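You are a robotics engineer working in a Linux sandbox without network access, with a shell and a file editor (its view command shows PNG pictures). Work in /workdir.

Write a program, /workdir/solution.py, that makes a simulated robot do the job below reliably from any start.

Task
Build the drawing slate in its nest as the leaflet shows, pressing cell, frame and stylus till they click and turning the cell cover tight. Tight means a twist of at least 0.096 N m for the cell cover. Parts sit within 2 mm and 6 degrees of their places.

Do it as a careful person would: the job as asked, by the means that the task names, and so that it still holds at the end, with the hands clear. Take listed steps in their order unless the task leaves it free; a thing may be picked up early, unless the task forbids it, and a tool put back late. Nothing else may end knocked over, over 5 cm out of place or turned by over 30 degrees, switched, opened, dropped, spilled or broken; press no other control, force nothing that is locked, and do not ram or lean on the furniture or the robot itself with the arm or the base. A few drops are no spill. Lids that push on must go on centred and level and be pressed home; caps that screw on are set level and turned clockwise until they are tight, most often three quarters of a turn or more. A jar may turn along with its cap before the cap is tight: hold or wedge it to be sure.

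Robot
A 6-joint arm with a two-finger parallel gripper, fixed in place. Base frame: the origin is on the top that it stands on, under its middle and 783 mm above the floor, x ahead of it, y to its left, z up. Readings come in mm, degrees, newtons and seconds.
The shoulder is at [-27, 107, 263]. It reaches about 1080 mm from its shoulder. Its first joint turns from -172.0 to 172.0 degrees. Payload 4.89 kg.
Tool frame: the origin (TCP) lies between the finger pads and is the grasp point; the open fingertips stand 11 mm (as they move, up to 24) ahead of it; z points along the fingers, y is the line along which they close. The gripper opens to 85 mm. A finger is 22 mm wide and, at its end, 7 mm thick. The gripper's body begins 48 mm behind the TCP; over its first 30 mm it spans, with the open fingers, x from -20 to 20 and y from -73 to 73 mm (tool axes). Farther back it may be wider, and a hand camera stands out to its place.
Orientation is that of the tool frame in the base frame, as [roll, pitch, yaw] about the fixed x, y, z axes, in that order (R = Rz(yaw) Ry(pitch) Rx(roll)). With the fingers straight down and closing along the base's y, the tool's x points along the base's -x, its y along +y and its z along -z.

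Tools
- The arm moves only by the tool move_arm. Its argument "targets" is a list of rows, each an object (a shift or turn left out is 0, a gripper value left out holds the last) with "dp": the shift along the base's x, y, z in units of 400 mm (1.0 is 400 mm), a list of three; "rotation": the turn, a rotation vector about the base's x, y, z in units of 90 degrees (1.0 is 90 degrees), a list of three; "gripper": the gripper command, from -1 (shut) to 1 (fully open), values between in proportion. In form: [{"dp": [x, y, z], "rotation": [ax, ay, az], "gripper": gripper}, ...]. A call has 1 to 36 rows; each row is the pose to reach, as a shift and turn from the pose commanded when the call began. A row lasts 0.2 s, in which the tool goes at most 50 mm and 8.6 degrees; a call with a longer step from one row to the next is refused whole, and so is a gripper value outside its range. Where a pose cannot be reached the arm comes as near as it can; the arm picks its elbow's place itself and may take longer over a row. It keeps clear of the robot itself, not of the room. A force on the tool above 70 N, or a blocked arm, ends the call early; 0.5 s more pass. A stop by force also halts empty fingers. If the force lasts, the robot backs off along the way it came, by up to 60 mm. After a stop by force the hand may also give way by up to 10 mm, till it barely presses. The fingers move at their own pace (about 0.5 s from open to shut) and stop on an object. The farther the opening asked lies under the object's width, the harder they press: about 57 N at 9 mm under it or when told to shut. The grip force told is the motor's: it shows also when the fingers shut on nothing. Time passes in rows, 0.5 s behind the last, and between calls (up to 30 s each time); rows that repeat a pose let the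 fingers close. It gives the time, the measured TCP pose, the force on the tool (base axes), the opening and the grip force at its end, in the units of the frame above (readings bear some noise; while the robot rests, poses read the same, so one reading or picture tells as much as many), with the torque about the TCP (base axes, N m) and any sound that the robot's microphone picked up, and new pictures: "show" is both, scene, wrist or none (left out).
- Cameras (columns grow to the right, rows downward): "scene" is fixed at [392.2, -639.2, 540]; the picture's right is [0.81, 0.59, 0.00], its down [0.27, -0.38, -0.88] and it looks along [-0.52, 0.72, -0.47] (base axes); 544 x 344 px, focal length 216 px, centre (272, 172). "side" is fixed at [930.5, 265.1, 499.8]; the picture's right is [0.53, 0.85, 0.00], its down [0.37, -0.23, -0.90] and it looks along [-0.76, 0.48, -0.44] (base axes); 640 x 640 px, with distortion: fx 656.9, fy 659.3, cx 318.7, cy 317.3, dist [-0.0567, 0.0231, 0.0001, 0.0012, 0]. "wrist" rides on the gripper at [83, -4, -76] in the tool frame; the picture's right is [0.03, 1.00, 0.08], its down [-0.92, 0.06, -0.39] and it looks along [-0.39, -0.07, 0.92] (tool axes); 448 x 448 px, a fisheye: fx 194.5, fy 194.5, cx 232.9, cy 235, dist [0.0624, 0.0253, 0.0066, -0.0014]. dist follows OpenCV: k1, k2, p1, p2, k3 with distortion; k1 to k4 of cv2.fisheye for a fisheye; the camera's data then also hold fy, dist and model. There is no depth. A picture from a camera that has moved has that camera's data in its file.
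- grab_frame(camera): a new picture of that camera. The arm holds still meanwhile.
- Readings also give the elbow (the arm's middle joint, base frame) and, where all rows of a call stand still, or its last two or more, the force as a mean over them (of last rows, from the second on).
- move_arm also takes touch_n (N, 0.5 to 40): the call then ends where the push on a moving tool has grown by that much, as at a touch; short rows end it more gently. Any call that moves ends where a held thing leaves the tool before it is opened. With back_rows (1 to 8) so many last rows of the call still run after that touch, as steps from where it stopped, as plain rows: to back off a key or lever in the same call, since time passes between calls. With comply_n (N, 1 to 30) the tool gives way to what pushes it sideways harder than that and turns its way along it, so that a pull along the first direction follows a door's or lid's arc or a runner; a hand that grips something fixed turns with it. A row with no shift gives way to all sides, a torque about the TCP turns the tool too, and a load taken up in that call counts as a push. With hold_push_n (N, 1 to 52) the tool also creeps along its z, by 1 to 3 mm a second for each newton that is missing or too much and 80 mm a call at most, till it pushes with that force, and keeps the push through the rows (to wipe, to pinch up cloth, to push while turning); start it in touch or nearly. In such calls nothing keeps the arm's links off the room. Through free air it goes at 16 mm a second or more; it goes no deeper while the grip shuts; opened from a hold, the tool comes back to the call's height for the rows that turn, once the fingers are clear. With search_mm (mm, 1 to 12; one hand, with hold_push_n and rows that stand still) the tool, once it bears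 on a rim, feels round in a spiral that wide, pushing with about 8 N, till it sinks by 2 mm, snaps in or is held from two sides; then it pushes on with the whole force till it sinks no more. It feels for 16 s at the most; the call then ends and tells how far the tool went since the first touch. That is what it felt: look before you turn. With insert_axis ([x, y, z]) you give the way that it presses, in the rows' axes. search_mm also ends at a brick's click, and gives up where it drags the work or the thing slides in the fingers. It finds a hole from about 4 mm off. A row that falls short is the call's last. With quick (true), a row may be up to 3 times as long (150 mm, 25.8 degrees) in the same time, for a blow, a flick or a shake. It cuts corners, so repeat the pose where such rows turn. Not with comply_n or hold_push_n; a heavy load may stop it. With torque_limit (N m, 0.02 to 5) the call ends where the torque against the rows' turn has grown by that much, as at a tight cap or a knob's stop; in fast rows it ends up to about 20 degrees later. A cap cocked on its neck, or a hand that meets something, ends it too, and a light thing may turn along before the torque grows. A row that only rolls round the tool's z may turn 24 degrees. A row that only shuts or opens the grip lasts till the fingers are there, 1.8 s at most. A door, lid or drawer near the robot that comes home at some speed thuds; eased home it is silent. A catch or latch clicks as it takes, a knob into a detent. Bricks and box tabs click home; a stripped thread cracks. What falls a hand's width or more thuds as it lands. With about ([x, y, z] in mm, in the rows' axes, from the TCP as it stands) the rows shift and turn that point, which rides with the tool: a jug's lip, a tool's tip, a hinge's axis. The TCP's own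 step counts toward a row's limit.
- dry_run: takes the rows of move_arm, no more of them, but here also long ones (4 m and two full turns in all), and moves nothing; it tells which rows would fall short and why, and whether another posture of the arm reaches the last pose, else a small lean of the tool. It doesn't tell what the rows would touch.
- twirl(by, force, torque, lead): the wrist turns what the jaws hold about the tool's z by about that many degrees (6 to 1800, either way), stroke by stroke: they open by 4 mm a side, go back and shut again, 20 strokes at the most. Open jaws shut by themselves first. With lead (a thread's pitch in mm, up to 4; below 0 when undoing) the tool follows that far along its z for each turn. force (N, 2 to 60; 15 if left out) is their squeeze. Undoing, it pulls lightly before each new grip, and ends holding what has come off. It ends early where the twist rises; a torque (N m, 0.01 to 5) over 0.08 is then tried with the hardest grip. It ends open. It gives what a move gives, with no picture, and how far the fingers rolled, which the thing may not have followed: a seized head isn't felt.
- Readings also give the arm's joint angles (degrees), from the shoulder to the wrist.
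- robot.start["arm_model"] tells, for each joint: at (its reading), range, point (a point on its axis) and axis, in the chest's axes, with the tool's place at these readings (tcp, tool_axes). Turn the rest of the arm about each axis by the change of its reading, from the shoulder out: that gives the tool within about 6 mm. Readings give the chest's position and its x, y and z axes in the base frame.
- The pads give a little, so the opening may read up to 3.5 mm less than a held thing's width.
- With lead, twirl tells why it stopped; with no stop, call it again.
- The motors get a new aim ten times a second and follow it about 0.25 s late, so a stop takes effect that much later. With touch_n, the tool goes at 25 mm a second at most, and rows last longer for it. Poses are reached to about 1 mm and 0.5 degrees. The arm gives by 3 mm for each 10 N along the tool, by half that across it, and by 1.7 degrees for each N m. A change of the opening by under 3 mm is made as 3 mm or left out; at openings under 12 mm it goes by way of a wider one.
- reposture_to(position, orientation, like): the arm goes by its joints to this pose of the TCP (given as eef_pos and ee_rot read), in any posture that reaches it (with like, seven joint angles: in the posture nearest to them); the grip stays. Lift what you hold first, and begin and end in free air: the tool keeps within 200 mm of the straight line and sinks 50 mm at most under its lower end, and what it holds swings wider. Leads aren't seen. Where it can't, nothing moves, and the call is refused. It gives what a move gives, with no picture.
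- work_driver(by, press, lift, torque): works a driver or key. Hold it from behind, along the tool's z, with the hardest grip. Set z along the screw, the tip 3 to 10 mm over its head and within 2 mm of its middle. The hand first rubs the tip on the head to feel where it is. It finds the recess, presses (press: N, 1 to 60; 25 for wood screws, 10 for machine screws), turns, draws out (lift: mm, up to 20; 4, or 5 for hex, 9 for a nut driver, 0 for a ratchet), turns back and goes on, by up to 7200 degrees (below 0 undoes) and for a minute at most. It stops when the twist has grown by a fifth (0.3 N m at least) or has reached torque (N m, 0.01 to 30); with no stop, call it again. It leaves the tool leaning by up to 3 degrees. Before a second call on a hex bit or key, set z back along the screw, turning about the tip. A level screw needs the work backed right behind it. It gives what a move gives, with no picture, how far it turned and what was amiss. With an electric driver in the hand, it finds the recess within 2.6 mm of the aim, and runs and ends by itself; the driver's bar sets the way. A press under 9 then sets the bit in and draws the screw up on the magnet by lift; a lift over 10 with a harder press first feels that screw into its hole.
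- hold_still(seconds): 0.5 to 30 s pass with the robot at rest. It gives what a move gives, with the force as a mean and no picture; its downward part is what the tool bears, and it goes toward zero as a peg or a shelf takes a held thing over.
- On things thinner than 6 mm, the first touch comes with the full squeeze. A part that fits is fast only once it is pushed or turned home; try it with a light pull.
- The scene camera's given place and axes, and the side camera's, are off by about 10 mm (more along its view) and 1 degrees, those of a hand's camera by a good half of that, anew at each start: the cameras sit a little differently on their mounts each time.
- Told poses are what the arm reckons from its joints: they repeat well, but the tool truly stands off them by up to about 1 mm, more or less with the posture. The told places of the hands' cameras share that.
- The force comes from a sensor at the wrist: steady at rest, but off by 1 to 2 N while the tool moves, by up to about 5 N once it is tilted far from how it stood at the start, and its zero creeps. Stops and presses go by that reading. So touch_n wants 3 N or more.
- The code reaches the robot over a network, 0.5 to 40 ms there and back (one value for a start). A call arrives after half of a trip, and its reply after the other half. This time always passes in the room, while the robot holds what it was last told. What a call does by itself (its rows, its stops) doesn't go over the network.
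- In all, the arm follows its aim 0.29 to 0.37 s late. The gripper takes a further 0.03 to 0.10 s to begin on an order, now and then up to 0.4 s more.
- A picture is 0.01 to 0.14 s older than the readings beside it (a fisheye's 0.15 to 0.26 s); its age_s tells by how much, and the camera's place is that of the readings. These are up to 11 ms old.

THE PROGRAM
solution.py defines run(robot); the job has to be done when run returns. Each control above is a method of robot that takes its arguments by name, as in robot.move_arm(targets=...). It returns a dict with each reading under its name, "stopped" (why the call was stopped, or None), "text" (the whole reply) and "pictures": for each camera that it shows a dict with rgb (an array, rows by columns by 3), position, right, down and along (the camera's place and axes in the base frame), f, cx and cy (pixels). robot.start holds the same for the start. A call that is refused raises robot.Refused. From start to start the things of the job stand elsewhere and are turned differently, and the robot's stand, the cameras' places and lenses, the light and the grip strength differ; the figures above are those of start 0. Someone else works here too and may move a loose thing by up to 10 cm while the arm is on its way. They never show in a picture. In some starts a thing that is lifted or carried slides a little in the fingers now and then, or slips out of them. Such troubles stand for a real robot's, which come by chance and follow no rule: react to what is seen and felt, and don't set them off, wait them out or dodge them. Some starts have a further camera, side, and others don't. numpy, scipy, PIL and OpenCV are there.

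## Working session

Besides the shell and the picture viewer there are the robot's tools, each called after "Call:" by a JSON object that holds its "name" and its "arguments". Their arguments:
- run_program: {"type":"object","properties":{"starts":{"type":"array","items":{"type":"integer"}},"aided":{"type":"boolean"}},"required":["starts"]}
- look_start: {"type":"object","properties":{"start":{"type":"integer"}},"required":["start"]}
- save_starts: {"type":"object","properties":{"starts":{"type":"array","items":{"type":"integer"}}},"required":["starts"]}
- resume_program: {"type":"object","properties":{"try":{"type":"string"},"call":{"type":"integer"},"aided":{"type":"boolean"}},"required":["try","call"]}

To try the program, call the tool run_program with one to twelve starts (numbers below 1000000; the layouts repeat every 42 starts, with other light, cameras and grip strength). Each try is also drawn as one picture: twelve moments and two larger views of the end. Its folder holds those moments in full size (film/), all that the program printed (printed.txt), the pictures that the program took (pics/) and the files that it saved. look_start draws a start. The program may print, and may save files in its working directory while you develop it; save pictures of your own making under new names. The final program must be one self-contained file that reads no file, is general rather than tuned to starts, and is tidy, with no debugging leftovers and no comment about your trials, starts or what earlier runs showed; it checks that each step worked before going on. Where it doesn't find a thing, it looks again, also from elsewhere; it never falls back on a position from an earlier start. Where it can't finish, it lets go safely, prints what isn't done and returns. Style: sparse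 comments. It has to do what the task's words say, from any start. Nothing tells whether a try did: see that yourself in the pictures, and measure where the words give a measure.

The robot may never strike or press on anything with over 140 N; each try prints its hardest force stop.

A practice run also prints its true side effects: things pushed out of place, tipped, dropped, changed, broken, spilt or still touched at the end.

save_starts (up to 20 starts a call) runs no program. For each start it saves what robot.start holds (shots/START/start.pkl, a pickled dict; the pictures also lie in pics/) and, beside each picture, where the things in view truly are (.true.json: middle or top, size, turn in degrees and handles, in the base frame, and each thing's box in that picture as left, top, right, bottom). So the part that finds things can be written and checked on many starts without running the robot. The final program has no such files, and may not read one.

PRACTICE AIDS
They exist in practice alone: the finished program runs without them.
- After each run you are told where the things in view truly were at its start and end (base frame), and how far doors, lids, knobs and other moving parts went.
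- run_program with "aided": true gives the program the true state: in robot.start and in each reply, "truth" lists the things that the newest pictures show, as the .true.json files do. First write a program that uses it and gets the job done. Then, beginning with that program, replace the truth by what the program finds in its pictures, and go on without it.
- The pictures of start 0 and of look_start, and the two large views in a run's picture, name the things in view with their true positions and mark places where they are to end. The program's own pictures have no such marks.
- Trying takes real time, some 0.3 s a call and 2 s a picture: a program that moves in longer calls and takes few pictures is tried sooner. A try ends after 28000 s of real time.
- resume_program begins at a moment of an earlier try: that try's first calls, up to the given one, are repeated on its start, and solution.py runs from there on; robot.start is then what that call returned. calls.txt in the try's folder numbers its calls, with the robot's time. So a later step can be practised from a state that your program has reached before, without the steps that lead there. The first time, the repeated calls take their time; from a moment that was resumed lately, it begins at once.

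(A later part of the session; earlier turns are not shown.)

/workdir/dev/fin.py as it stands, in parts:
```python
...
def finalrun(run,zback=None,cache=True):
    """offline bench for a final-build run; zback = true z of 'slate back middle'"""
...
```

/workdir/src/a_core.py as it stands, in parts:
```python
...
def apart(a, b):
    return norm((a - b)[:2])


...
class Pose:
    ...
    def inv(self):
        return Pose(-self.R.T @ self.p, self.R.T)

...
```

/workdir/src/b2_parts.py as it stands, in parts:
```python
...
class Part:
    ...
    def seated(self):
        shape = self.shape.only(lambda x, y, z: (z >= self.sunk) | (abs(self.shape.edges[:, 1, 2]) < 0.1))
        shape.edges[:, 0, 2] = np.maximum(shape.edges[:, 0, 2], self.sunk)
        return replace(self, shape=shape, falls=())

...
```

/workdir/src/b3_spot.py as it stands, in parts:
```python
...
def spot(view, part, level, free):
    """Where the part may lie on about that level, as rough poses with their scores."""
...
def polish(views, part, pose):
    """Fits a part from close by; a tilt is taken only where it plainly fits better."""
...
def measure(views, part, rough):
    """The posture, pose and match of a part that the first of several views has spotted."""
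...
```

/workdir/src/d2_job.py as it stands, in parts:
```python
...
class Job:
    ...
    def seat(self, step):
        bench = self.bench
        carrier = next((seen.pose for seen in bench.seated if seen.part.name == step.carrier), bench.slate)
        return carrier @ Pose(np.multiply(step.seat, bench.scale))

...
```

Call:
{"name": "run_program", "arguments": {"starts": [16818,16819,16826,16811,16816,16834,16802,16824,16825,16828,16812,16808]}}

```text
start 16818: the program ran to its end; ended at 1080 s after 572 calls; force stops 0; side effects: none; picture: runs/121_start16818/film.png
truly, at the start (base frame, mm): round magnet middle [205.0, 678.0, 11.0], turned 94.0 degrees; round magnet middle [233.0, 880.0, 11.0], turned -95.0 degrees; slate circuit board middle [92.0, 563.0, 11.0], turned -114.0 degrees; erase key middle [286.0, 895.0, 1.0], turned -7.0 degrees; lock slider middle [277.0, 759.0, 4.0], turned -129.0 degrees; screen panel middle [86.0, 452.0, 11.0], turned -104.0 degrees; coin cell middle [219.0, 782.0, 10.0], turned 110.0 degrees; slate frame middle [-45.0, 479.0, 11.0], turned -7.0 degrees; cell cover middle [166.0, 825.0, 2.0], turned 131.0 degrees; stylus middle [126.0, 639.0, -1.0], turned -176.0 degrees; slate parts board middle [53.0, 499.0, 4.0], turned 84.0 degrees; small parts board middle [223.0, 806.0, 2.0], turned 82.0 degrees
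truly, at the end (base frame, mm): round magnet middle [74.0, 775.0, 8.0], turned 177.0 degrees; round magnet middle [68.0, 734.0, 8.0], turned -105.0 degrees; slate circuit board middle [81.0, 823.0, 12.0], turned 82.0 degrees; erase key middle [98.0, 820.0, 17.0], turned -43.0 degrees; lock slider middle [112.0, 782.0, 14.0], turned -98.0 degrees; screen panel middle [71.0, 755.0, 14.0], turned -98.0 degrees; coin cell middle [66.0, 825.0, 13.0], turned 122.0 degrees; slate frame middle [74.0, 772.0, 18.0], turned 82.0 degrees; cell cover middle [66.0, 824.0, 23.0], turned 37.0 degrees; stylus middle [36.0, 759.0, 24.0], turned 82.0 degrees; slate back middle [74.0, 772.0, 9.0], turned 82.0 degrees; small parts board middle [223.0, 806.0, 2.0], turned 82.0 degrees; slate parts board middle [53.0, 499.0, 4.0], turned 84.0 degrees; slate leaflet middle [113.0, 1098.0, 139.0], turned 82.0 degrees; battery middle [-222.0, 633.0, 5.0], turned -94.0 degrees; battery middle [-206.0, 962.0, 5.0], turned -103.0 degrees

start 16819: the program ran to its end; ended at 1143 s after 607 calls; force stops 0; side effects: none; picture: runs/121_start16819/film.png
truly, at the start (base frame, mm): round magnet middle [159.0, 744.0, 11.0], turned -81.0 degrees; round magnet middle [167.0, 845.0, 11.0], turned -85.0 degrees; slate circuit board middle [86.0, 620.0, 10.0], turned -104.0 degrees; erase key middle [172.0, 900.0, 7.0], turned 1.0 degrees; lock slider middle [219.0, 843.0, 3.0], turned 17.0 degrees; screen panel middle [57.0, 518.0, 10.0], turned 91.0 degrees; coin cell middle [192.0, 943.0, 10.0], turned 91.0 degrees; slate frame middle [7.0, 646.0, 12.0], turned 101.0 degrees; cell cover middle [119.0, 890.0, 1.0], turned -21.0 degrees; stylus middle [-9.0, 403.0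, -2.0], turned -28.0 degrees; front shell middle [-282.0, 636.0, 5.0], turned 84.0 degrees; battery middle [-270.0, 680.0, 5.0], turned -94.0 degrees; battery lead middle [-306.0, 662.0, 11.0]; toy handle number two middle [-281.0, 680.0, 1.0], turned -94.0 degrees; slate parts board middle [38.0, 564.0, 3.0], turned 76.0 degrees; slate back middle [25.0, 820.0, 8.0], turned 82.0 degrees
truly, at the end (base frame, mm): round magnet middle [26.0, 824.0, 7.0], turned 9.0 degrees; round magnet middle [20.0, 783.0, 7.0], turned 2.0 degrees; slate circuit board middle [32.0, 870.0, 11.0], turned 83.0 degrees; erase key middle [49.0, 867.0, 16.0], turned -125.0 degrees; lock slider middle [62.0, 830.0, 13.0], turned 83.0 degrees; screen panel middle [23.0, 804.0, 13.0], turned 82.0 degrees; coin cell middle [18.0, 872.0, 12.0], turned -113.0 degrees; slate frame middle [25.0, 820.0, 17.0], turned 82.0 degrees; cell cover middle [17.0, 871.0, 22.0], turned -152.0 degrees; stylus middle [-11.0, 808.0, 22.0], turned 83.0 degrees; slate back middle [25.0, 820.0, 8.0], turned 82.0 degrees; small parts board middle [177.0, 871.0, 2.0], turned 80.0 degrees; slate parts board middle [38.0, 564.0, 3.0], turned 76.0 degrees; slate leaflet middle [62.0, 1146.0, 131.0], turned 82.0 degrees; battery middle [-255.0, 1009.0, 5.0], turned -103.0 degrees; front shell middle [-273.0, 967.0, 5.0], turned 75.0 degrees

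start 16826: the program ran to its end; ended at 865 s after 479 calls; force stops 0; side effects: none; picture: runs/121_start16826/film.png
truly, at the start (base frame, mm): round magnet middle [231.0, 865.0, 14.0], turned -116.0 degrees; round magnet middle [215.0, 763.0, 14.0], turned 69.0 degrees; slate circuit board middle [123.0, 541.0, 16.0], turned 77.0 degrees; erase key middle [192.0, 609.0, 6.0], turned -148.0 degrees; lock slider middle [277.0, 855.0, 8.0], turned -166.0 degrees; screen panel middle [101.0, 418.0, 15.0], turned -93.0 degrees; coin cell middle [196.0, 664.0, 13.0], turned -128.0 degrees; slate frame middle [-54.0, 498.0, 15.0], turned -109.0 degrees; cell cover middle [139.0, 696.0, 8.0], turned -129.0 degrees; stylus middle [188.0, 365.0, 9.0], turned -83.0 degrees; slate parts board middle [77.0, 470.0, 8.0], turned 81.0 degrees; slate back middle [71.0, 769.0, 14.0], turned 80.0 degrees; front shell middle [-244.0, 597.0, 9.0], turned 82.0 degrees; battery middle [-230.0, 640.0, 9.0], turned -96.0 degrees; toy handle number two middle [-241.0, 642.0, 5.0], turned -96.0 degrees; battery lead middle [-267.0, 624.0, 16.0]
truly, at the end (base frame, mm): round magnet middle [72.0, 773.0, 12.0], turned -32.0 degrees; round magnet middle [64.0, 729.0, 12.0], turned 147.0 degrees; slate circuit board middle [81.0, 822.0, 17.0], turned 79.0 degrees; erase key middle [99.0, 819.0, 22.0], turned -90.0 degrees; lock slider middle [112.0, 778.0, 18.0], turned -100.0 degrees; screen panel middle [68.0, 751.0, 18.0], turned -100.0 degrees; coin cell middle [66.0, 825.0, 18.0], turned -84.0 degrees; slate frame middle [71.0, 769.0, 23.0], turned 80.0 degrees; cell cover middle [65.0, 825.0, 28.0], turned -92.0 degrees; stylus middle [32.0, 757.0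, 29.0], turned 80.0 degrees; slate back middle [71.0, 769.0, 14.0], turned 80.0 degrees; small parts board middle [215.0, 789.0, 5.0], turned 81.0 degrees; slate leaflet middle [108.0, 1091.0, 123.0], turned 79.0 degrees; slate parts board middle [77.0, 470.0, 8.0], turned 81.0 degrees; battery middle [-201.0, 969.0, 9.0], turned -105.0 degrees; front shell middle [-221.0, 928.0, 9.0], turned 73.0 degrees

start 16811: the program ran to its end; ended at 1079 s after 583 calls; force stops 0; side effects: none; picture: runs/121_start16811/film.png
truly, at the start (base frame, mm): round magnet middle [286.0, 958.0, 11.0], turned -91.0 degrees; round magnet middle [243.0, 769.0, 11.0], turned -115.0 degrees; slate circuit board middle [162.0, 641.0, 13.0], turned -110.0 degrees; erase key middle [339.0, 850.0, 3.0], turned 112.0 degrees; lock slider middle [316.0, 747.0, 5.0], turned 13.0 degrees; screen panel middle [134.0, 522.0, 13.0], turned 84.0 degrees; coin cell middle [261.0, 860.0, 10.0], turned -106.0 degrees; slate frame middle [42.0, 613.0, 13.0], turned 20.0 degrees; cell cover middle [326.0, 806.0, 3.0], turned -33.0 degrees; stylus middle [27.0, 519.0, 15.0], turned 174.0 degrees; slate parts board middle [110.0, 577.0, 6.0], turned 80.0 degrees
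truly, at the end (base frame, mm): round magnet middle [142.0, 841.0, 10.0], turned 80.0 degrees; round magnet middle [134.0, 796.0, 10.0], turned -36.0 degrees; slate circuit board middle [152.0, 890.0, 14.0], turned 79.0 degrees; erase key middle [170.0, 886.0, 20.0], turned 106.0 degrees; lock slider middle [183.0, 845.0, 16.0], turned 79.0 degrees; screen panel middle [138.0, 819.0, 16.0], turned 79.0 degrees; coin cell middle [136.0, 893.0, 15.0], turned -57.0 degrees; slate frame middle [141.0, 837.0, 21.0], turned 79.0 degrees; cell cover middle [136.0, 893.0, 26.0], turned -82.0 degrees; stylus middle [101.0, 826.0, 26.0], turned 79.0 degrees; slate back middle [141.0, 837.0, 11.0], turned 79.0 degrees; small parts board middle [269.0, 884.0, 3.0], turned 76.0 degrees; slate leaflet middle [189.0, 1158.0, 122.0], turned 77.0 degrees; slate parts board middle [110.0, 577.0, 6.0], turned 80.0 degrees; battery middle [-129.0, 1040.0, 6.0], turned -106.0 degrees; front shell middle [-149.0, 1000.0, 6.0], turned 72.0 degrees
Trying the slider again: it slipped out of the fingers.
Trying the screen again: it slipped out of the fingers.

start 16816: the program ran to its end; ended at 1334 s after 713 calls; force stops 0; side effects: none; picture: runs/121_start16816/film.png
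truly, at the start (base frame, mm): round magnet middle [145.0, 920.0, 13.0], turned 73.0 degrees; round magnet middle [140.0, 813.0, 13.0], turned -79.0 degrees; slate circuit board middle [69.0, 593.0, 14.0], turned -117.0 degrees; erase key middle [76.0, 684.0, 4.0], turned 89.0 degrees; lock slider middle [114.0, 666.0, 6.0], turned -116.0 degrees; screen panel middle [68.0, 477.0, 14.0], turned -84.0 degrees; coin cell middle [136.0, 705.0, 12.0], turned -85.0 degrees; slate frame middle [-98.0, 457.0, 12.0], turned 124.0 degrees; cell cover middle [196.0, 835.0, 4.0], turned 166.0 degrees; stylus middle [0.0, 636.0, 8.0], turned 65.0 degrees; front shell middle [-288.0, 567.0, 8.0], turned 91.0 degrees; battery middle [-281.0, 612.0, 7.0], turned -87.0 degrees; toy handle number two middle [-292.0, 611.0, 4.0], turned -87.0 degrees
truly, at the end (base frame, mm): round magnet middle [-2.0, 788.0, 11.0], turned 72.0 degrees; round magnet middle [-3.0, 742.0, 11.0], turned -95.0 degrees; slate circuit board middle [-2.0, 840.0, 15.0], turned 89.0 degrees; erase key middle [17.0, 840.0, 21.0], turned -163.0 degrees; lock slider middle [37.0, 800.0, 17.0], turned -92.0 degrees; screen panel middle [-3.0, 765.0, 17.0], turned -92.0 degrees; coin cell middle [-18.0, 841.0, 17.0], turned -74.0 degrees; slate frame middle [-2.0, 784.0, 22.0], turned 89.0 degrees; cell cover middle [-17.0, 840.0, 27.0], turned -143.0 degrees; stylus middle [-41.0, 766.0, 28.0], turned 89.0 degrees; slate back middle [-2.0, 784.0, 13.0], turned 89.0 degrees; small parts board middle [141.0, 835.0, 4.0], turned 89.0 degrees; slate parts board middle [31.0, 523.0, 7.0], turned 86.0 degrees; slate leaflet middle [-7.0, 1094.0, 129.0], turned 89.0 degrees; front shell middle [-315.0, 897.0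, 8.0], turned 82.0 degrees; battery middle [-302.0, 940.0, 7.0], turned -96.0 degrees
Trying the screen again: it slipped out of the fingers.

start 16834: the program ran to its end; ended at 1155 s after 640 calls; force stops 0; side effects: none; picture: runs/121_start16834/film.png
truly, at the start (base frame, mm): round magnet middle [517.0, -534.0, 10.0], turned -46.0 degrees; round magnet middle [584.0, -596.0, 10.0], turned 137.0 degrees; slate circuit board middle [430.0, -347.0, 10.0], turned 138.0 degrees; erase key middle [675.0, -543.0, 0.0], turned -175.0 degrees; lock slider middle [520.0, -560.0, 9.0], turned 175.0 degrees; screen panel middle [345.0, -274.0, 10.0], turned 155.0 degrees; coin cell middle [658.0, -655.0, 9.0], turned 143.0 degrees; slate frame middle [426.0, -134.0, 7.0], turned -116.0 degrees; cell cover middle [542.0, -473.0, 1.0], turned -172.0 degrees; stylus middle [609.0, -231.0, -2.0], turned 150.0 degrees
truly, at the end (base frame, mm): round magnet middle [667.0, -439.0, 7.0], turned 0.0 degrees; round magnet middle [634.0, -410.0, 7.0], turned -175.0 degrees; slate circuit board middle [704.0, -471.0, 11.0], turned -41.0 degrees; erase key middle [692.0, -485.0, 17.0], turned 0.0 degrees; lock slider middle [652.0, -475.0, 13.0], turned 139.0 degrees; screen panel middle [651.0, -425.0, 13.0], turned 140.0 degrees; coin cell middle [714.0, -459.0, 12.0], turned 37.0 degrees; slate frame middle [664.0, -436.0, 18.0], turned -41.0 degrees; cell cover middle [714.0, -459.0, 22.0], turned -151.0 degrees; stylus middle [674.0, -397.0, 23.0], turned -41.0 degrees; slate back middle [664.0, -436.0, 8.0], turned -41.0 degrees; small parts board middle [605.0, -612.0, 1.0], turned -41.0 degrees; slate leaflet middle [926.0, -636.0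, 126.0], turned -42.0 degrees; slate parts board middle [404.0, -278.0, 3.0], turned -42.0 degrees; battery middle [974.0, -302.0, 4.0], turned 134.0 degrees; front shell middle [950.0, -264.0, 4.0], turned -48.0 degrees
Trying the key again: something is in the way beside the key.
Trying the key again: it slipped out of the fingers.

start 16802: the program ran to its end; ended at 1103 s after 605 calls; force stops 0; side effects: none; picture: runs/121_start16802/film.png
truly, at the start (base frame, mm): round magnet middle [469.0, -509.0, 15.0], turned 115.0 degrees; round magnet middle [624.0, -648.0, 15.0], turned -49.0 degrees; slate circuit board middle [432.0, -404.0, 15.0], turned 132.0 degrees; erase key middle [613.0, -310.0, 5.0], turned 75.0 degrees; lock slider middle [640.0, -601.0, 2.0], turned 142.0 degrees; screen panel middle [353.0, -319.0, 15.0], turned 128.0 degrees; coin cell middle [549.0, -578.0, 14.0], turned 155.0 degrees; slate frame middle [476.0, -217.0, 17.0], turned -92.0 degrees; cell cover middle [603.0, -701.0, 5.0], turned -35.0 degrees; stylus middle [256.0, -386.0, 2.0], turned 150.0 degrees; slate parts board middle [409.0, -332.0, 8.0], turned -46.0 degrees; slate back middle [616.0, -449.0, 13.0], turned -40.0 degrees; small parts board middle [566.0, -594.0, 5.0], turned -40.0 degrees
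truly, at the end (base frame, mm): round magnet middle [586.0, -423.0, 12.0], turned 106.0 degrees; round magnet middle [620.0, -452.0, 12.0], turned -29.0 degrees; slate circuit board middle [658.0, -485.0, 16.0], turned -40.0 degrees; erase key middle [646.0, -498.0, 22.0], turned 33.0 degrees; lock slider middle [605.0, -490.0, 18.0], turned 140.0 degrees; screen panel middle [603.0, -438.0, 18.0], turned 140.0 degrees; coin cell middle [668.0, -473.0, 17.0], turned 170.0 degrees; slate frame middle [617.0, -449.0, 23.0], turned -40.0 degrees; cell cover middle [668.0, -472.0, 28.0], turned -39.0 degrees; stylus middle [627.0, -409.0, 28.0], turned -40.0 degrees; slate back middle [617.0, -449.0, 13.0], turned -40.0 degrees; small parts board middle [566.0, -594.0, 5.0], turned -40.0 degrees; slate parts board middle [409.0, -332.0, 8.0], turned -46.0 degrees; slate leaflet middle [872.0, -655.0, 134.0], turned -40.0 degrees; battery middle [656.0, -125.0, 8.0], turned 144.0 degrees; battery middle [926.0, -314.0, 8.0], turned 135.0 degrees

start 16824: the program ran to its end; ended at 1210 s after 675 calls; force stops 0; side effects: none; picture: runs/121_start16824/film.png
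truly, at the start (base frame, mm): round magnet middle [573.0, -651.0, 7.0], turned -40.0 degrees; round magnet middle [662.0, -711.0, 7.0], turned 127.0 degrees; slate circuit board middle [405.0, -458.0, 8.0], turned -61.0 degrees; erase key middle [576.0, -410.0, -1.0], turned -127.0 degrees; lock slider middle [607.0, -382.0, -4.0], turned 146.0 degrees; screen panel middle [322.0, -375.0, 8.0], turned -19.0 degrees; coin cell middle [481.0, -594.0, 6.0], turned 137.0 degrees; slate frame middle [477.0, -339.0, 7.0], turned -115.0 degrees; cell cover middle [521.0, -633.0, 5.0], turned -114.0 degrees; stylus middle [498.0, -482.0, -4.0], turned -137.0 degrees; slate parts board middle [375.0, -381.0, 1.0], turned -42.0 degrees; slate back middle [635.0, -505.0, 6.0], turned -38.0 degrees; small parts board middle [593.0, -669.0, -2.0], turned -34.0 degrees
truly, at the end (base frame, mm): round magnet middle [604.0, -482.0, 5.0], turned 5.0 degrees; round magnet middle [638.0, -508.0, 5.0], turned 160.0 degrees; slate circuit board middle [676.0, -538.0, 9.0], turned -39.0 degrees; erase key middle [665.0, -551.0, 15.0], turned 101.0 degrees; lock slider middle [624.0, -544.0, 11.0], turned 141.0 degrees; screen panel middle [621.0, -495.0, 11.0], turned -38.0 degrees; coin cell middle [685.0, -526.0, 10.0], turned 128.0 degrees; slate frame middle [635.0, -506.0, 16.0], turned -38.0 degrees; cell cover middle [685.0, -526.0, 20.0], turned -40.0 degrees; stylus middle [643.0, -467.0, 21.0], turned -38.0 degrees; slate back middle [635.0, -506.0, 6.0], turned -38.0 degrees; small parts board middle [593.0, -669.0, -2.0], turned -34.0 degrees; slate parts board middle [375.0, -381.0, 1.0], turned -42.0 degrees; slate leaflet middle [897.0, -701.0, 135.0], turned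 -38.0 degrees; battery middle [662.0, -179.0, 2.0], turned 146.0 degrees; battery middle [939.0, -358.0, 2.0], turned 137.0 degrees

start 16825: the program ran to its end; ended at 930 s after 517 calls; force stops 0; side effects: none; picture: runs/121_start16825/film.png
truly, at the start (base frame, mm): round magnet middle [929.0, 275.0, 12.0], turned -129.0 degrees; round magnet middle [866.0, 204.0, 12.0], turned 27.0 degrees; slate circuit board middle [598.0, 90.0, 12.0], turned 33.0 degrees; erase key middle [817.0, 273.0, 3.0], turned -79.0 degrees; lock slider middle [702.0, -13.0, 5.0], turned -23.0 degrees; screen panel middle [524.0, 13.0, 12.0], turned -108.0 degrees; coin cell middle [789.0, 135.0, 11.0], turned -113.0 degrees; slate frame middle [428.0, 80.0, 14.0], turned 47.0 degrees; cell cover middle [733.0, 151.0, 3.0], turned 109.0 degrees; stylus middle [668.0, -5.0, 1.0], turned 37.0 degrees; slate back middle [710.0, 266.0, 10.0], turned 44.0 degrees; slate parts board middle [534.0, 64.0, 5.0], turned 47.0 degrees; battery middle [392.0, 340.0, 7.0], turned -132.0 degrees; toy handle number two middle [383.0, 348.0, 3.0], turned -132.0 degrees; front shell middle [355.0, 314.0, 7.0], turned 46.0 degrees; battery lead middle [352.0, 349.0, 14.0]
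truly, at the end (base frame, mm): round magnet middle [683.0, 241.0, 9.0], turned -74.0 degrees; round magnet middle [713.0, 269.0, 9.0], turned 74.0 degrees; slate circuit board middle [746.0, 300.0, 13.0], turned 44.0 degrees; erase key middle [758.0, 288.0, 18.0], turned -96.0 degrees; lock slider middle [745.0, 251.0, 15.0], turned 44.0 degrees; screen panel middle [698.0, 255.0, 15.0], turned -136.0 degrees; coin cell middle [736.0, 310.0, 14.0], turned -87.0 degrees; slate frame middle [711.0, 266.0, 19.0], turned 44.0 degrees; cell cover middle [736.0, 310.0, 24.0], turned 141.0 degrees; stylus middle [675.0, 279.0, 24.0], turned 44.0 degrees; slate back middle [711.0, 266.0, 10.0], turned 44.0 degrees; small parts board middle [881.0, 220.0, 3.0], turned 44.0 degrees; slate parts board middle [534.0, 64.0, 5.0], turned 47.0 degrees; slate leaflet middle [930.0, 502.0, 124.0], turned 41.0 degrees; battery middle [392.0, 340.0, 7.0], turned -132.0 degrees; battery middle [608.0, 588.0, 7.0], turned -141.0 degrees

start 16828: the program ran to its end; ended at 966 s after 509 calls; force stops 0; side effects: none; picture: runs/121_start16828/film.png
truly, at the start (base frame, mm): round magnet middle [752.0, 112.0, 7.0], turned -139.0 degrees; round magnet middle [819.0, 181.0, 7.0], turned 40.0 degrees; slate circuit board middle [593.0, 67.0, 8.0], turned 31.0 degrees; erase key middle [931.0, 197.0, -2.0], turned 11.0 degrees; lock slider middle [920.0, 287.0, 6.0], turned 65.0 degrees; screen panel middle [489.0, 7.0, 7.0], turned 32.0 degrees; coin cell middle [891.0, 247.0, 6.0], turned -115.0 degrees; slate frame middle [515.0, 205.0, 6.0], turned -144.0 degrees; cell cover middle [866.0, 156.0, -2.0], turned 171.0 degrees; stylus middle [634.0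, -16.0, 1.0], turned 160.0 degrees; slate parts board middle [513.0, 62.0, 0.0], turned 29.0 degrees
truly, at the end (base frame, mm): round magnet middle [706.0, 268.0, 4.0], turned -68.0 degrees; round magnet middle [673.0, 240.0, 4.0], turned 93.0 degrees; slate circuit board middle [742.0, 300.0, 9.0], turned 41.0 degrees; erase key middle [753.0, 287.0, 14.0], turned -2.0 degrees; lock slider middle [740.0, 248.0, 10.0], turned 42.0 degrees; screen panel middle [689.0, 254.0, 10.0], turned 42.0 degrees; coin cell middle [732.0, 312.0, 10.0], turned 155.0 degrees; slate frame middle [703.0, 266.0, 15.0], turned 41.0 degrees; cell cover middle [732.0, 312.0, 20.0], turned -168.0 degrees; stylus middle [666.0, 281.0, 21.0], turned 42.0 degrees; slate back middle [703.0, 266.0, 6.0], turned 41.0 degrees; small parts board middle [838.0, 195.0, -2.0], turned 42.0 degrees; slate parts board middle [513.0, 62.0, 0.0], turned 29.0 degrees; slate leaflet middle [947.0, 478.0, 119.0], turned 44.0 degrees; battery middle [387.0, 351.0, 2.0], turned -134.0 degrees; battery middle [613.0, 591.0, 2.0], turned -143.0 degrees

start 16812: the program ran to its end; ended at 1550 s after 781 calls; force stops 0; side effects: none; picture: runs/121_start16812/film.png
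truly, at the start (base frame, mm): round magnet middle [284.0, 914.0, 10.0], turned 92.0 degrees; round magnet middle [303.0, 828.0, 10.0], turned 77.0 degrees; slate circuit board middle [298.0, 549.0, 12.0], turned 116.0 degrees; erase key middle [359.0, 811.0, 2.0], turned -127.0 degrees; lock slider middle [329.0, 663.0, 4.0], turned -163.0 degrees; screen panel middle [320.0, 431.0, 12.0], turned 77.0 degrees; coin cell middle [326.0, 729.0, 9.0], turned 118.0 degrees; slate frame middle [143.0, 443.0, 13.0], turned 147.0 degrees; cell cover middle [336.0, 874.0, 2.0], turned 84.0 degrees; stylus middle [264.0, 744.0, -1.0], turned -97.0 degrees; slate parts board middle [278.0, 468.0, 5.0], turned 103.0 degrees; battery middle [-67.0, 529.0, 5.0], turned -76.0 degrees; front shell middle [-66.0, 484.0, 5.0], turned 102.0 degrees; toy handle number two middle [-78.0, 526.0, 1.0], turned -76.0 degrees; battery lead middle [-96.0, 501.0, 11.0]; slate back middle [172.0, 752.0, 11.0], turned 100.0 degrees
truly, at the end (base frame, mm): round magnet middle [179.0, 711.0, 9.0], turned 110.0 degrees; round magnet middle [172.0, 757.0, 9.0], turned 125.0 degrees; slate circuit board middle [163.0, 808.0, 14.0], turned 100.0 degrees; erase key middle [181.0, 812.0, 20.0], turned -135.0 degrees; lock slider middle [209.0, 776.0, 15.0], turned -80.0 degrees; screen panel middle [175.0, 734.0, 15.0], turned 100.0 degrees; coin cell middle [146.0, 806.0, 15.0], turned 129.0 degrees; slate frame middle [172.0, 753.0, 20.0], turned 100.0 degrees; cell cover middle [146.0, 806.0, 26.0], turned 75.0 degrees; stylus middle [137.0, 727.0, 26.0], turned 100.0 degrees; slate back middle [172.0, 753.0, 11.0], turned 100.0 degrees; small parts board middle [300.0, 847.0, 1.0], turned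 101.0 degrees; slate leaflet middle [113.0, 1061.0, 129.0], turned 99.0 degrees; slate parts board middle [278.0, 468.0, 5.0], turned 103.0 degrees; toy handle number two middle [-78.0, 526.0, 1.0], turned -76.0 degrees; battery middle [-153.0, 847.0, 5.0], turned -85.0 degrees
Trying the board again: the board is off its seat.
Trying the board again: the board is off its seat.
Trying the board again: the board is off its seat.
Trying the board again: the board is off its seat.
Trying the board again: the board is off its seat.

start 16808: the program ran to its end; ended at 951 s after 520 calls; force stops 0; side effects: none; picture: runs/121_start16808/film.png
truly, at the start (base frame, mm): round magnet middle [441.0, -489.0, 8.0], turned -16.0 degrees; round magnet middle [517.0, -557.0, 8.0], turned 144.0 degrees; slate circuit board middle [397.0, -364.0, 9.0], turned -48.0 degrees; erase key middle [473.0, -587.0, -1.0], turned 6.0 degrees; lock slider middle [627.0, -644.0, 7.0], turned -90.0 degrees; screen panel middle [306.0, -302.0, 8.0], turned -60.0 degrees; coin cell middle [588.0, -626.0, 7.0], turned 158.0 degrees; slate frame middle [496.0, -250.0, 6.0], turned 89.0 degrees; cell cover middle [419.0, -550.0, 0.0], turned -60.0 degrees; stylus middle [228.0, -342.0, 2.0], turned -48.0 degrees; front shell middle [614.0, -84.0, 3.0], turned -40.0 degrees; battery middle [643.0, -118.0, 3.0], turned 142.0 degrees; toy handle number two middle [650.0, -109.0, -1.0], turned 142.0 degrees
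truly, at the end (base frame, mm): round magnet middle [597.0, -444.0, 6.0], turned 28.0 degrees; round magnet middle [565.0, -416.0, 6.0], turned -174.0 degrees; slate circuit board middle [633.0, -476.0, 10.0], turned -45.0 degrees; erase key middle [621.0, -489.0, 15.0], turned 15.0 degrees; lock slider middle [582.0, -480.0, 11.0], turned -42.0 degrees; screen panel middle [581.0, -431.0, 11.0], turned -42.0 degrees; coin cell middle [644.0, -466.0, 11.0], turned 155.0 degrees; slate frame middle [595.0, -442.0, 16.0], turned -42.0 degrees; cell cover middle [643.0, -465.0, 21.0], turned -114.0 degrees; stylus middle [605.0, -404.0, 21.0], turned -42.0 degrees; slate back middle [595.0, -442.0, 7.0], turned -42.0 degrees; small parts board middle [532.0, -573.0, -1.0], turned -43.0 degrees; slate parts board middle [365.0, -301.0, 2.0], turned -37.0 degrees; slate leaflet middle [842.0, -648.0, 126.0], turned -42.0 degrees; battery middle [643.0, -118.0, 3.0], turned 142.0 degrees; battery middle [908.0, -314.0, 3.0], turned 133.0 degrees
```

```bash
cd /workdir; cat dev/endcheck.py; ls runs/121_start16812; cat runs/121_start16812/printed.txt; python dev/zoomseq.py 121_start16812 100 420 163 808 14 100 200
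```

```text
import numpy as np,glob,json,cv2
# back(x y z yaw); magnet; magnet; board+yaw; key; slider+yaw; screen+yaw; cell; frame+yaw; cover; stylus+yaw
D={301:"727 -357 6 -33;730 -359 4;696 -337 4;769 -384 8 -33;760 -398 14;720 -395 10 -33;713 -348 10 147;777 -372 9;727 -357 15 -33;777 -372 19;731 -319 20 -33",
304:"840 135 4 7;844 136 2;804 130 2;889 141 6 7;891 124 12;860 102 8 7;824 133 8 -173;888 156 7;840 135 12 7;887 156 17;819 167 18 8",
306:"172 753 11 100;171 757 9;179 711 9;162 808 14 99;181 811 20;209 776 15 -80;175 734 15 100;146 806 15;172 753 20 100;146 806 26;137 727 26 100",
310:"-3 784 13 88;-2 788 11;-4 742 11;-1 839 15 89;18 839 21;37 800 17 -89;-3 766 17 -91;-18 840 17;-3 784 22 88;-17 840 27;-41 766 28 89",
311:"843 -49 7 -6;847 -49 5;803 -44 5;895 -54 9 -7;893 -71 15;855 -87 11 174;826 -47 11 -6;897 -39 10;843 -49 16 -6;896 -39 21;829 -11 21 -6",
313:"26 820 8 82;26 824 7;20 783 7;32 869 11 83;49 867 16;63 830 13 82;23 803 13 82;18 871 12;26 820 17 82;18 871 22;-10 808 22 82",
318:"635 -506 6 -38;637 -508 5;604 -481 5;675 -537 9 -37;665 -551 15;624 -544 11 142;621 -494 11 -38;685 -525 10;635 -506 16 -38;685 -526 20;643 -467 21 -38",
322:"703 266 6 41;706 269 4;674 239 4;743 300 9 42;755 286 14;740 248 10 41;690 254 10 41;732 311 10;703 266 15 41;732 312 20;666 281 21 42",
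323:"817 110 6 2;821 110 4;775 109 4;872 111 9 2;873 92 15;835 71 11 -179;797 110 11 2;872 128 10;817 110 16 2;872 128 21;797 148 22 1",
326:"24 779 11 86;24 783 9;21 742 9;27 830 13 86;43 829 19;60 792 15 -94;22 763 15 -94;12 831 14;24 779 19 86;13 830 24;-11 765 25 86",
331:"89 776 12 81;89 780 11;84 739 11;97 825 15 81;113 822 20;126 786 16 81;87 760 16 -99;82 828 16;89 776 21 81;82 827 25;53 765 26 82",
334:"163 769 15 102;162 774 13;171 729 13;152 823 18 103;170 827 24;197 794 20 -78;167 752 20 -78;136 819 19;163 769 25 102;136 820 30;130 743 30 102"}
S=np.array([(4,0,-1.6),(-40,0,-1.6),(53,0,2.6),(53,-18.2,8.4),(16,-37.8,4.4),(-18,0,4.4),(53,15.5,3.7),(0,0,9.2),(53,15.5,14),(-18,36,14.7)])
ims=[]
for s,t in D.items():
    r=[list(map(float,x.split())) for x in t.split(';')]; b=np.array(r[0][:3]); a=np.radians(r[0][3])
    R=np.array([[np.cos(a),-np.sin(a),0],[np.sin(a),np.cos(a),0],[0,0,1]])
    P=(np.array([x[:3] for x in r[1:]])-b)@R; k=(P*S).sum()/(S*S).sum(); e=P-k*S
    yaw=[(r[i][3]-r[0][3]+p/2)%p-p/2 for i,p in((3,360),(5,180),(6,180),(8,360),(10,360))]
    print(s,'k %.2f  worst xy %.1f  z %.1f  yaw %.0f'%(k,np.hypot(*e[:,:2].T).max(),abs(e[:,2]).max(),np.abs(yaw).max()))
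    f=sorted(glob.glob(f'runs/073_start{s}/pics/*wrist.png'),key=lambda f:int(f.split('/')[-1].split('_')[0]))[-1]
    j=json.load(open(f[:-3]+'json')); v=np.array([j['right'],j['down'],j['along']])@(b+[0,0,10]-j['position'])
    th=np.arctan2(np.hypot(*v[:2]),v[2]); u=v[:2]/np.hypot(*v[:2])*th*j['f']*(1+.06*th*th)+[j['cx'],j['cy']]
    im=cv2.resize(cv2.getRectSubPix(cv2.imread(f),(180,180),tuple(map(float,u))),(270,270),interpolation=cv2.INTER_CUBIC)
    cv2.putText(im,str(s),(3,16),0,.6,(255,255,255),2); ims.append(im)
cv2.imwrite('v/a.png',np.vstack([np.hstack(ims[i:i+4]) for i in (0,4,8)])); print(list(j))
calls.txt
film
film.png
pics
printed.txt
solution.py
Trying the board again: the board is off its seat.
Trying the board again: the board is off its seat.
Trying the board again: the board is off its seat.
Trying the board again: the board is off its seat.
Trying the board again: the board is off its seat.
70
```

View /workdir/v/a.png

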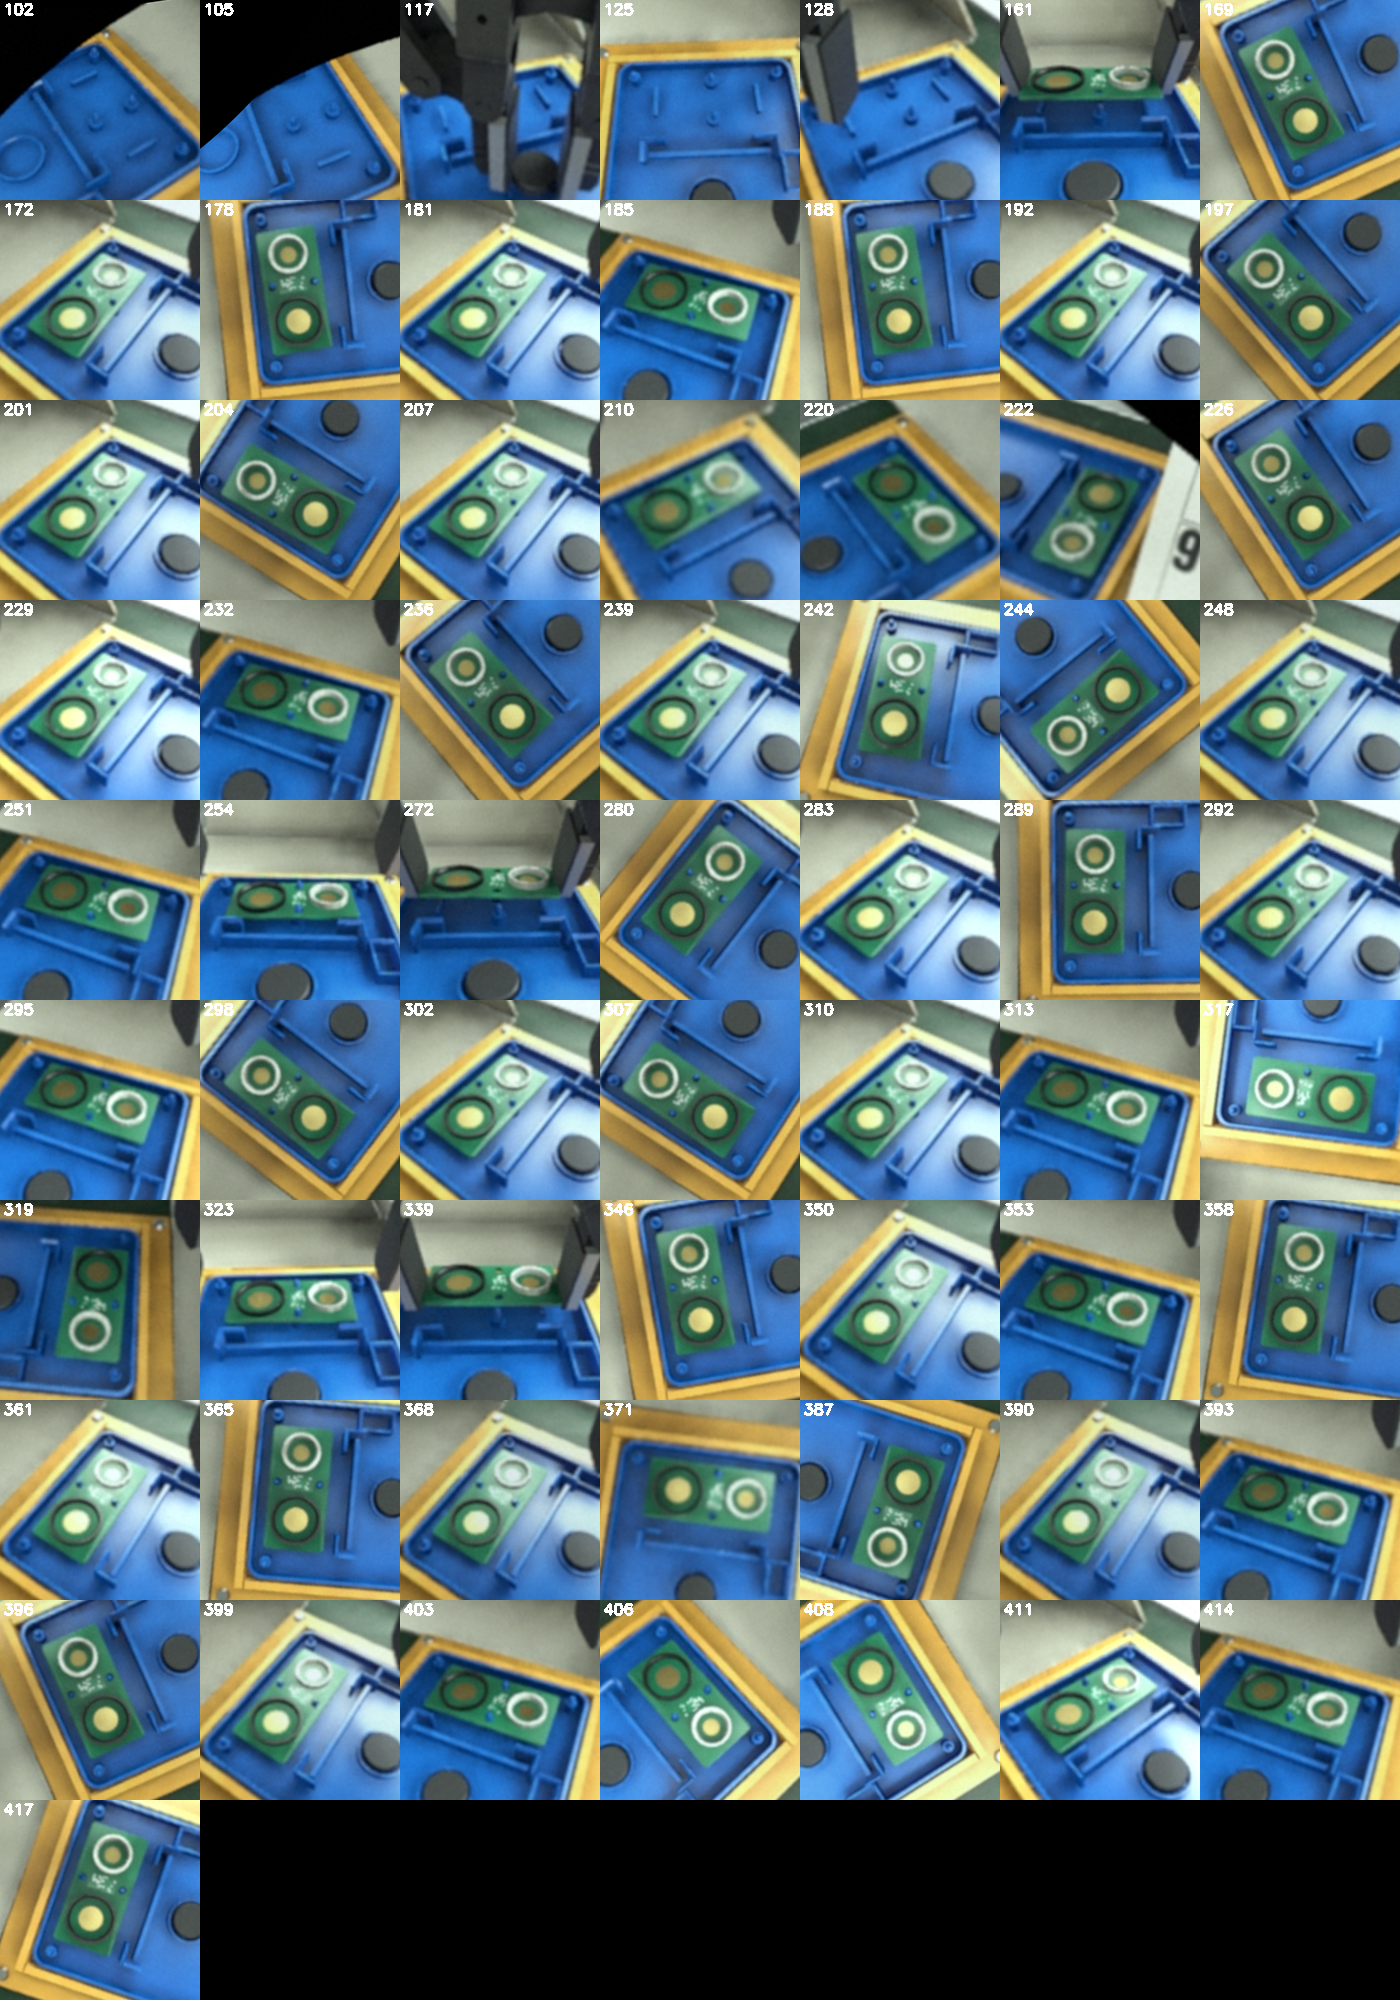

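```bash
cd /workdir && cat dev/fin.py; sed -n '/^def measure/,/^def /p;/^def levelled/,/^def /p' src/b3_spot.py; sed -n '/^def fit/,$p' src/b1_fit.py
```

```text
from geo import *
import json,base64
def num(f): return int(f.split('/')[-1].split('_')[0])
def finalrun(run,zback=None,cache=True):
    """offline bench for a final-build run; zback = true z of 'slate back middle'"""
    n=int(run.split('start')[1])%42; arm,S,k=fake(n); p,R,k,cp,cR=pickle.load(open('dev/leaf.pkl','rb'))[n]
    c=arm.robot.start['pictures']['wrist']; lens=arm.pose.inv()@Pose(c['position'],np.c_[c['right'],c['down'],c['along']])
    m=Pose(); st=dict(bal=1.0)
    def view(f,run=run):
        if not isinstance(f,str): f=glob.glob(f'runs/{run}/pics/{f:03d}_wrist.png')[0]
        j=json.load(open(f[:-3]+'json')); j['rgb']=cv2.imread(f)[:,:,::-1]
        return View(j,Pose(j['position'],np.c_[j['right'],j['down'],j['along']])@lens.inv(),85,m,st['bal'])
    cf=f'dev/fin_{run}.pkl'
    if not(cache and os.path.exists(cf)):
        F=sorted(glob.glob(f'runs/{run}/pics/*wrist.png'),key=num)
        i=next(i for i in range(1,8) if spot_nest(view(F[i])))+1
        st['bal']=white_balance(view(F[i])); V=[view(f) for f in F[i:i+7]]
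        s,kk,q=calibrate(V[:4],spot_nest(V[0]))
        if zback is not None:
            rise=zback-6.5-s.p[2]; s=s.shifted(rise*UP); m.p=m.p+rise*V[0].told.R[2]
        s,kk,q=calibrate(V,s,level_known=True); print('cal',s.p,s.yaw,kk,q,m.p,'| layout',S.p,S.yaw,k)
        c,_=search([view(f) for f in F[i:i+14]],LEAFLET,[s@spun(yaw,(118,-85,-8)) for yaw in range(-8,9,2)],30,2)
        pickle.dump(dict(S=(s.p,s.R,kk),mount=(m.p,m.R),balance=st['bal'],model=arm.robot.start['arm_model'],leaf=(c.p,c.R)),open(cf,'wb'))
    X=pickle.load(open(cf,'rb')); m.p,m.R=X['mount']; st['bal']=X['balance']
    b=Bench.__new__(Bench); b.arm=arm; b.slate=Pose(*X['S'][:2]); b.scale=X['S'][2]; b.parts=make_parts(b.scale); b.posts=[]; b.pocket=b.slate@Pose(np.multiply(SLIDER_SEAT,b.scale)); b.surveys=1
    b.to_leaflet=(Pose(*X['leaf'])@Pose(R=turn([-28,0,0]))).inv(); b.leads={n:[] for n in b.parts}; b.seated=[]; b.strayed=set()
    arm.room=lambda p: box_distance(b.to_leaflet(p) - [230, 2, 160], [230, 5, 165]); arm.exits=b.exits
    return b,view,X
def levelled(part, pose):
    """The same pose, but with no roll about the stylus's own axis."""
    if part.name != "stylus":
        return pose
    side = unit(np.cross(UP, pose.R[:, 0]))
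    R = np.array([pose.R[:, 0], side, np.cross(pose.R[:, 0], side)]).T
    return Pose(pose(UP * part.size[2] / 2) - R[:, 2] * part.size[2] / 2, R)


def polish(views, part, pose):
def measure(views, part, rough):
    """The posture, pose and match of a part that the first of several views has spotted."""
    def best(shape, poses, reach):
        return search(views, shape, poses, reach, 1)[0]
    ray = (rough.p - views[0].pose.p) / (rough.p - views[0].pose.p)[2]
    levels = [rough.shifted(ray * rise) for rise in range(-14, 21, 2)]
    if part.name == "frame":
        starts = [(part, refine(views, part.shape, rough @ spun(yaw), (4, 6, 8, 5), part.colour, (14, 14, 10, 7, 4))[0])
                  for yaw in part.yaws]
    elif part.name == "stylus":
        slants = [q @ Pose(R=turn([0, angle, 0])) for q in levels for angle in range(-15, 16, 5)]
        axis, _ = polish(views, part, best(part.shape, slants, 3))
        ends = part.shape.only(lambda x, y, z: abs(x) > 0.38 * part.size[0])
        starts = [(part, best(ends, [axis @ spun(yaw, (x, 0, 0)) for x in range(-25, 26)], 0)) for yaw in part.yaws]
    else:
        starts = []
        for posture in part.postures():
            yaws = posture.yaws if part.falls or part.colour else [0]
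            starts.append((posture, best(posture.shape, [q @ spun(yaw) for q in levels for yaw in yaws], 2)))
    if part.name == "screen":
        starts.append((part, refine(views, part.shape, starts[0][1], (4, 6, 10, 5), None, (12, 12, 9, 6, 4))[0]))
    results = [(posture, *polish(views, posture, pose)) for posture, pose in starts]
    if part.size[0] < 80 and all(found.mean() < 0.68 for _, _, found in results):
        results = [(result[0], *propped(views, *result)) for result in results]
    return max(results, key=lambda r: r[2].mean() + search(views, r[0].shape, [r[1]], 0, 1)[1])


def sag(view, part, pose):
def fit(views, build, spread, inside=None, reaches=(4, 3, 2, 1.5)):
    """Finds the numbers, each within about its spread of zero, for which build's shape matches the views.

    Also gives, for each view, the share of the shape's edges that were found in it."""
    spread, x = np.asarray(spread, float), np.zeros(len(spread))
    free, bloom = np.flatnonzero(spread), 0.0
    for reach in reaches:
        shape = build(x)
        found = [find_edges(view, shape, reach, inside) for view in views]
        worth = np.concatenate([f[3] for f in found])

        def misses(y):
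            points = build(y).edges[:, 0]
            return np.concatenate([((v.project(points[f[0]]) - f[1]) * f[2]).sum(1) for v, f in zip(views, found)])
        miss = misses(x)
        slopes = [(misses(x + 0.01 * nudge) - miss) * 100 for nudge in np.diag(spread)[free]]
        slopes = np.array(slopes + [np.full(len(miss), 0.2)]).T
        prior, change = np.r_[x[free] / spread[free], 0], np.r_[np.zeros(len(free)), bloom]
        for tolerance in np.geomspace(reach / 2, reach / 4, 6):
            weight = 6 * worth / (1 + ((miss + slopes @ change) / tolerance) ** 2) ** 2
            weighted = slopes.T * weight
            change = -np.linalg.solve(weighted @ slopes + np.eye(len(prior)), weighted @ miss + prior)
        x[free] += change[:-1] * spread[free]
        bloom = change[-1]
    build(x)
    hits = np.split(worth * np.exp(-((miss + slopes @ change) / 0.8) ** 2), np.cumsum([len(f[0]) for f in found])[:-1])
    return x, np.array([hit.sum() / (len(hit) + 2) for hit in hits])
```

```bash
cd /workdir && sed -n '/^def polish/,/^def measure/p' src/b3_spot.py; cat > dev/t.py <<'EOF'
from fin import *
b,view,X=finalrun('121_start16812',11)
part=b.parts['board'].seated(); seat=b.slate@Pose(np.multiply((53,0,7.1),b.scale))
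for ids in ((169,172),(178,181),(178,181,185),(188,192),(197,201),(204,207),(226,229,232),(280,283),(289,292,295),(346,350,353),(358,361),(408,411,414)):
    V=[view(i) for i in ids]; top=V[0]; near=seat.p; hits=[]
    for level in (near[2], *(b.slate.p[2] + np.array([6, -7]))):
        hits += [(score - apart(pose.p, near) / 300, pose) for score, pose in spot(top, part, level, b.free) if score > part.fair]
    hits=[h for h in hits if apart(h[1].p,seat.p)<25] or [(0,seat)]
    s,rough=max(hits,key=lambda h:h[0]); o=seat.inv()@rough
    _,pose,m=measure(V,part,rough); off=seat.inv()@pose
    p2,m2=polish(V,part,seat); o2=seat.inv()@p2
    print(ids,'rough %.2f'%s,o.p.round(1),round(o.yaw),'|',off.p.round(1),round(off.yaw,1),round(off.tilt),m.round(2),'| from seat',o2.p.round(1),round(o2.yaw,1),round(o2.tilt),m2.round(2))
EOF
python dev/t.py
```

```text
def polish(views, part, pose):
    """Fits a part from close by; a tilt is taken only where it plainly fits better."""
    flat, flat_found = refine(views, part.shape, pose, (1.5, 1.5, 0, 4))
    free, free_found = refine(views, part.shape, pose, (1.5, 1.5, 6, 4))
    if part.size[0] > 80 or free_found.mean() > flat_found.mean() + 0.08:
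        return levelled(part, free), free_found
    return flat, flat_found


def propped(views, part, pose, found):
    """Tries whether a part that matches poorly leans on something."""
    middle = pose(UP * part.size[2] / 2)
    ray = unit(views[0].pose.p - middle)
    poses = [Pose(middle + rise * ray, turn(tilt * turn([0, 0, way])[0]) @ pose.R) @ Pose(-UP * part.size[2] / 2)
             for tilt in (10, 20, 32, 45) for way in range(0, 360, 30) for rise in range(-6, 7, 2)]
    leaning, better = refine(views, part.shape, search(views, part.shape, poses, 2, 1)[0], (1.5, 1.5, 8, 8))
    return (leaning, better) if better.mean() > max(0.55, found.mean() + 0.12) else (pose, found)


def measure(views, part, rough):
cal [171.98 752.45   4.5 ] 100.02828692357092 1.0567096011677242 0.5713472730518756 [-2.41 -0.32 -7.86] | layout [171.96 752.22   4.09] 99.84328506532407 1.0635151032685755
(169, 172) rough 0.36 [ 1.  -0.2 -0. ] 0 | [ 0.8 -0.5 -0.9] 2.7 0 [0.41 0.34] | from seat [ 0.8 -0.6 -0.9] 2.8 0 [0.41 0.34]
(178, 181) rough 0.36 [ 1.3 -0.7  0. ] 0 | [ 0.9 -0.7 -1.3] 2.7 0 [0.44 0.35] | from seat [ 0.9 -0.7 -1.3] 2.7 0 [0.44 0.35]
(178, 181, 185) rough 0.36 [ 1.3 -0.7  0. ] 0 | [ 0.8 -0.4 -0.7] 3.3 0 [0.38 0.35 0.45] | from seat [ 0.8 -0.4 -0.7] 3.3 0 [0.39 0.35 0.44]
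(188, 192) rough 0.35 [ 0.5 -0.4  0. ] 0 | [ 0.7 -0.8 -1.2] 2.7 0 [0.44 0.35] | from seat [ 0.7 -0.8 -1.2] 2.7 0 [0.43 0.34]
(197, 201) rough 0.36 [ 1.2 -0.4  0. ] 0 | [ 0.8 -0.6 -1. ] 2.7 0 [0.4  0.34] | from seat [ 0.7 -0.6 -1. ] 2.8 0 [0.4  0.34]
(204, 207) rough 0.38 [ 1.  -0.4  0. ] 0 | [ 0.8 -0.7 -1.1] 2.7 0 [0.42 0.33] | from seat [ 0.8 -0.7 -1.2] 2.8 0 [0.42 0.33]
(226, 229, 232) rough 0.36 [ 1.6 -0.2 -0. ] 0 | [ 0.7 -0.3 -0.7] 3.2 0 [0.4  0.35 0.43] | from seat [ 0.7 -0.3 -0.7] 3.2 0 [0.4  0.35 0.41]
(280, 283) rough 0.41 [ 0.4 -0.4  0. ] 0 | [ 0.6  0.  -1.1] -1.1 0 [0.42 0.32] | from seat [ 0.7  0.  -1.1] -1.1 0 [0.41 0.32]
(289, 292, 295) rough 0.42 [ 0.5 -0.1 -0. ] 0 | [ 1.   0.3 -0.8] -0.4 0 [0.38 0.33 0.47] | from seat [ 1.   0.3 -0.9] -0.4 0 [0.38 0.33 0.47]
(346, 350, 353) rough 0.40 [-0.4 -1.7 -1.6] 0 | [-0.5 -0.7 -0.4] 0.9 0 [0.36 0.37 0.45] | from seat [-0.5 -0.8 -0.5] 1.0 0 [0.36 0.37 0.44]
(358, 361) rough 0.41 [-0.2 -1.6  0. ] 0 | [-0.2 -1.1 -1. ] 0.2 0 [0.42 0.38] | from seat [-0.2 -1.1 -0.9] 0.3 0 [0.41 0.37]
(408, 411, 414) rough 0.45 [-0.8 -0.3  0. ] 0 | [-0.3 -0.6 -0.8] 0.2 0 [0.48 0.39 0.45] | from seat [-0.3 -0.6 -0.9] 0.1 0 [0.48 0.38 0.43]
```

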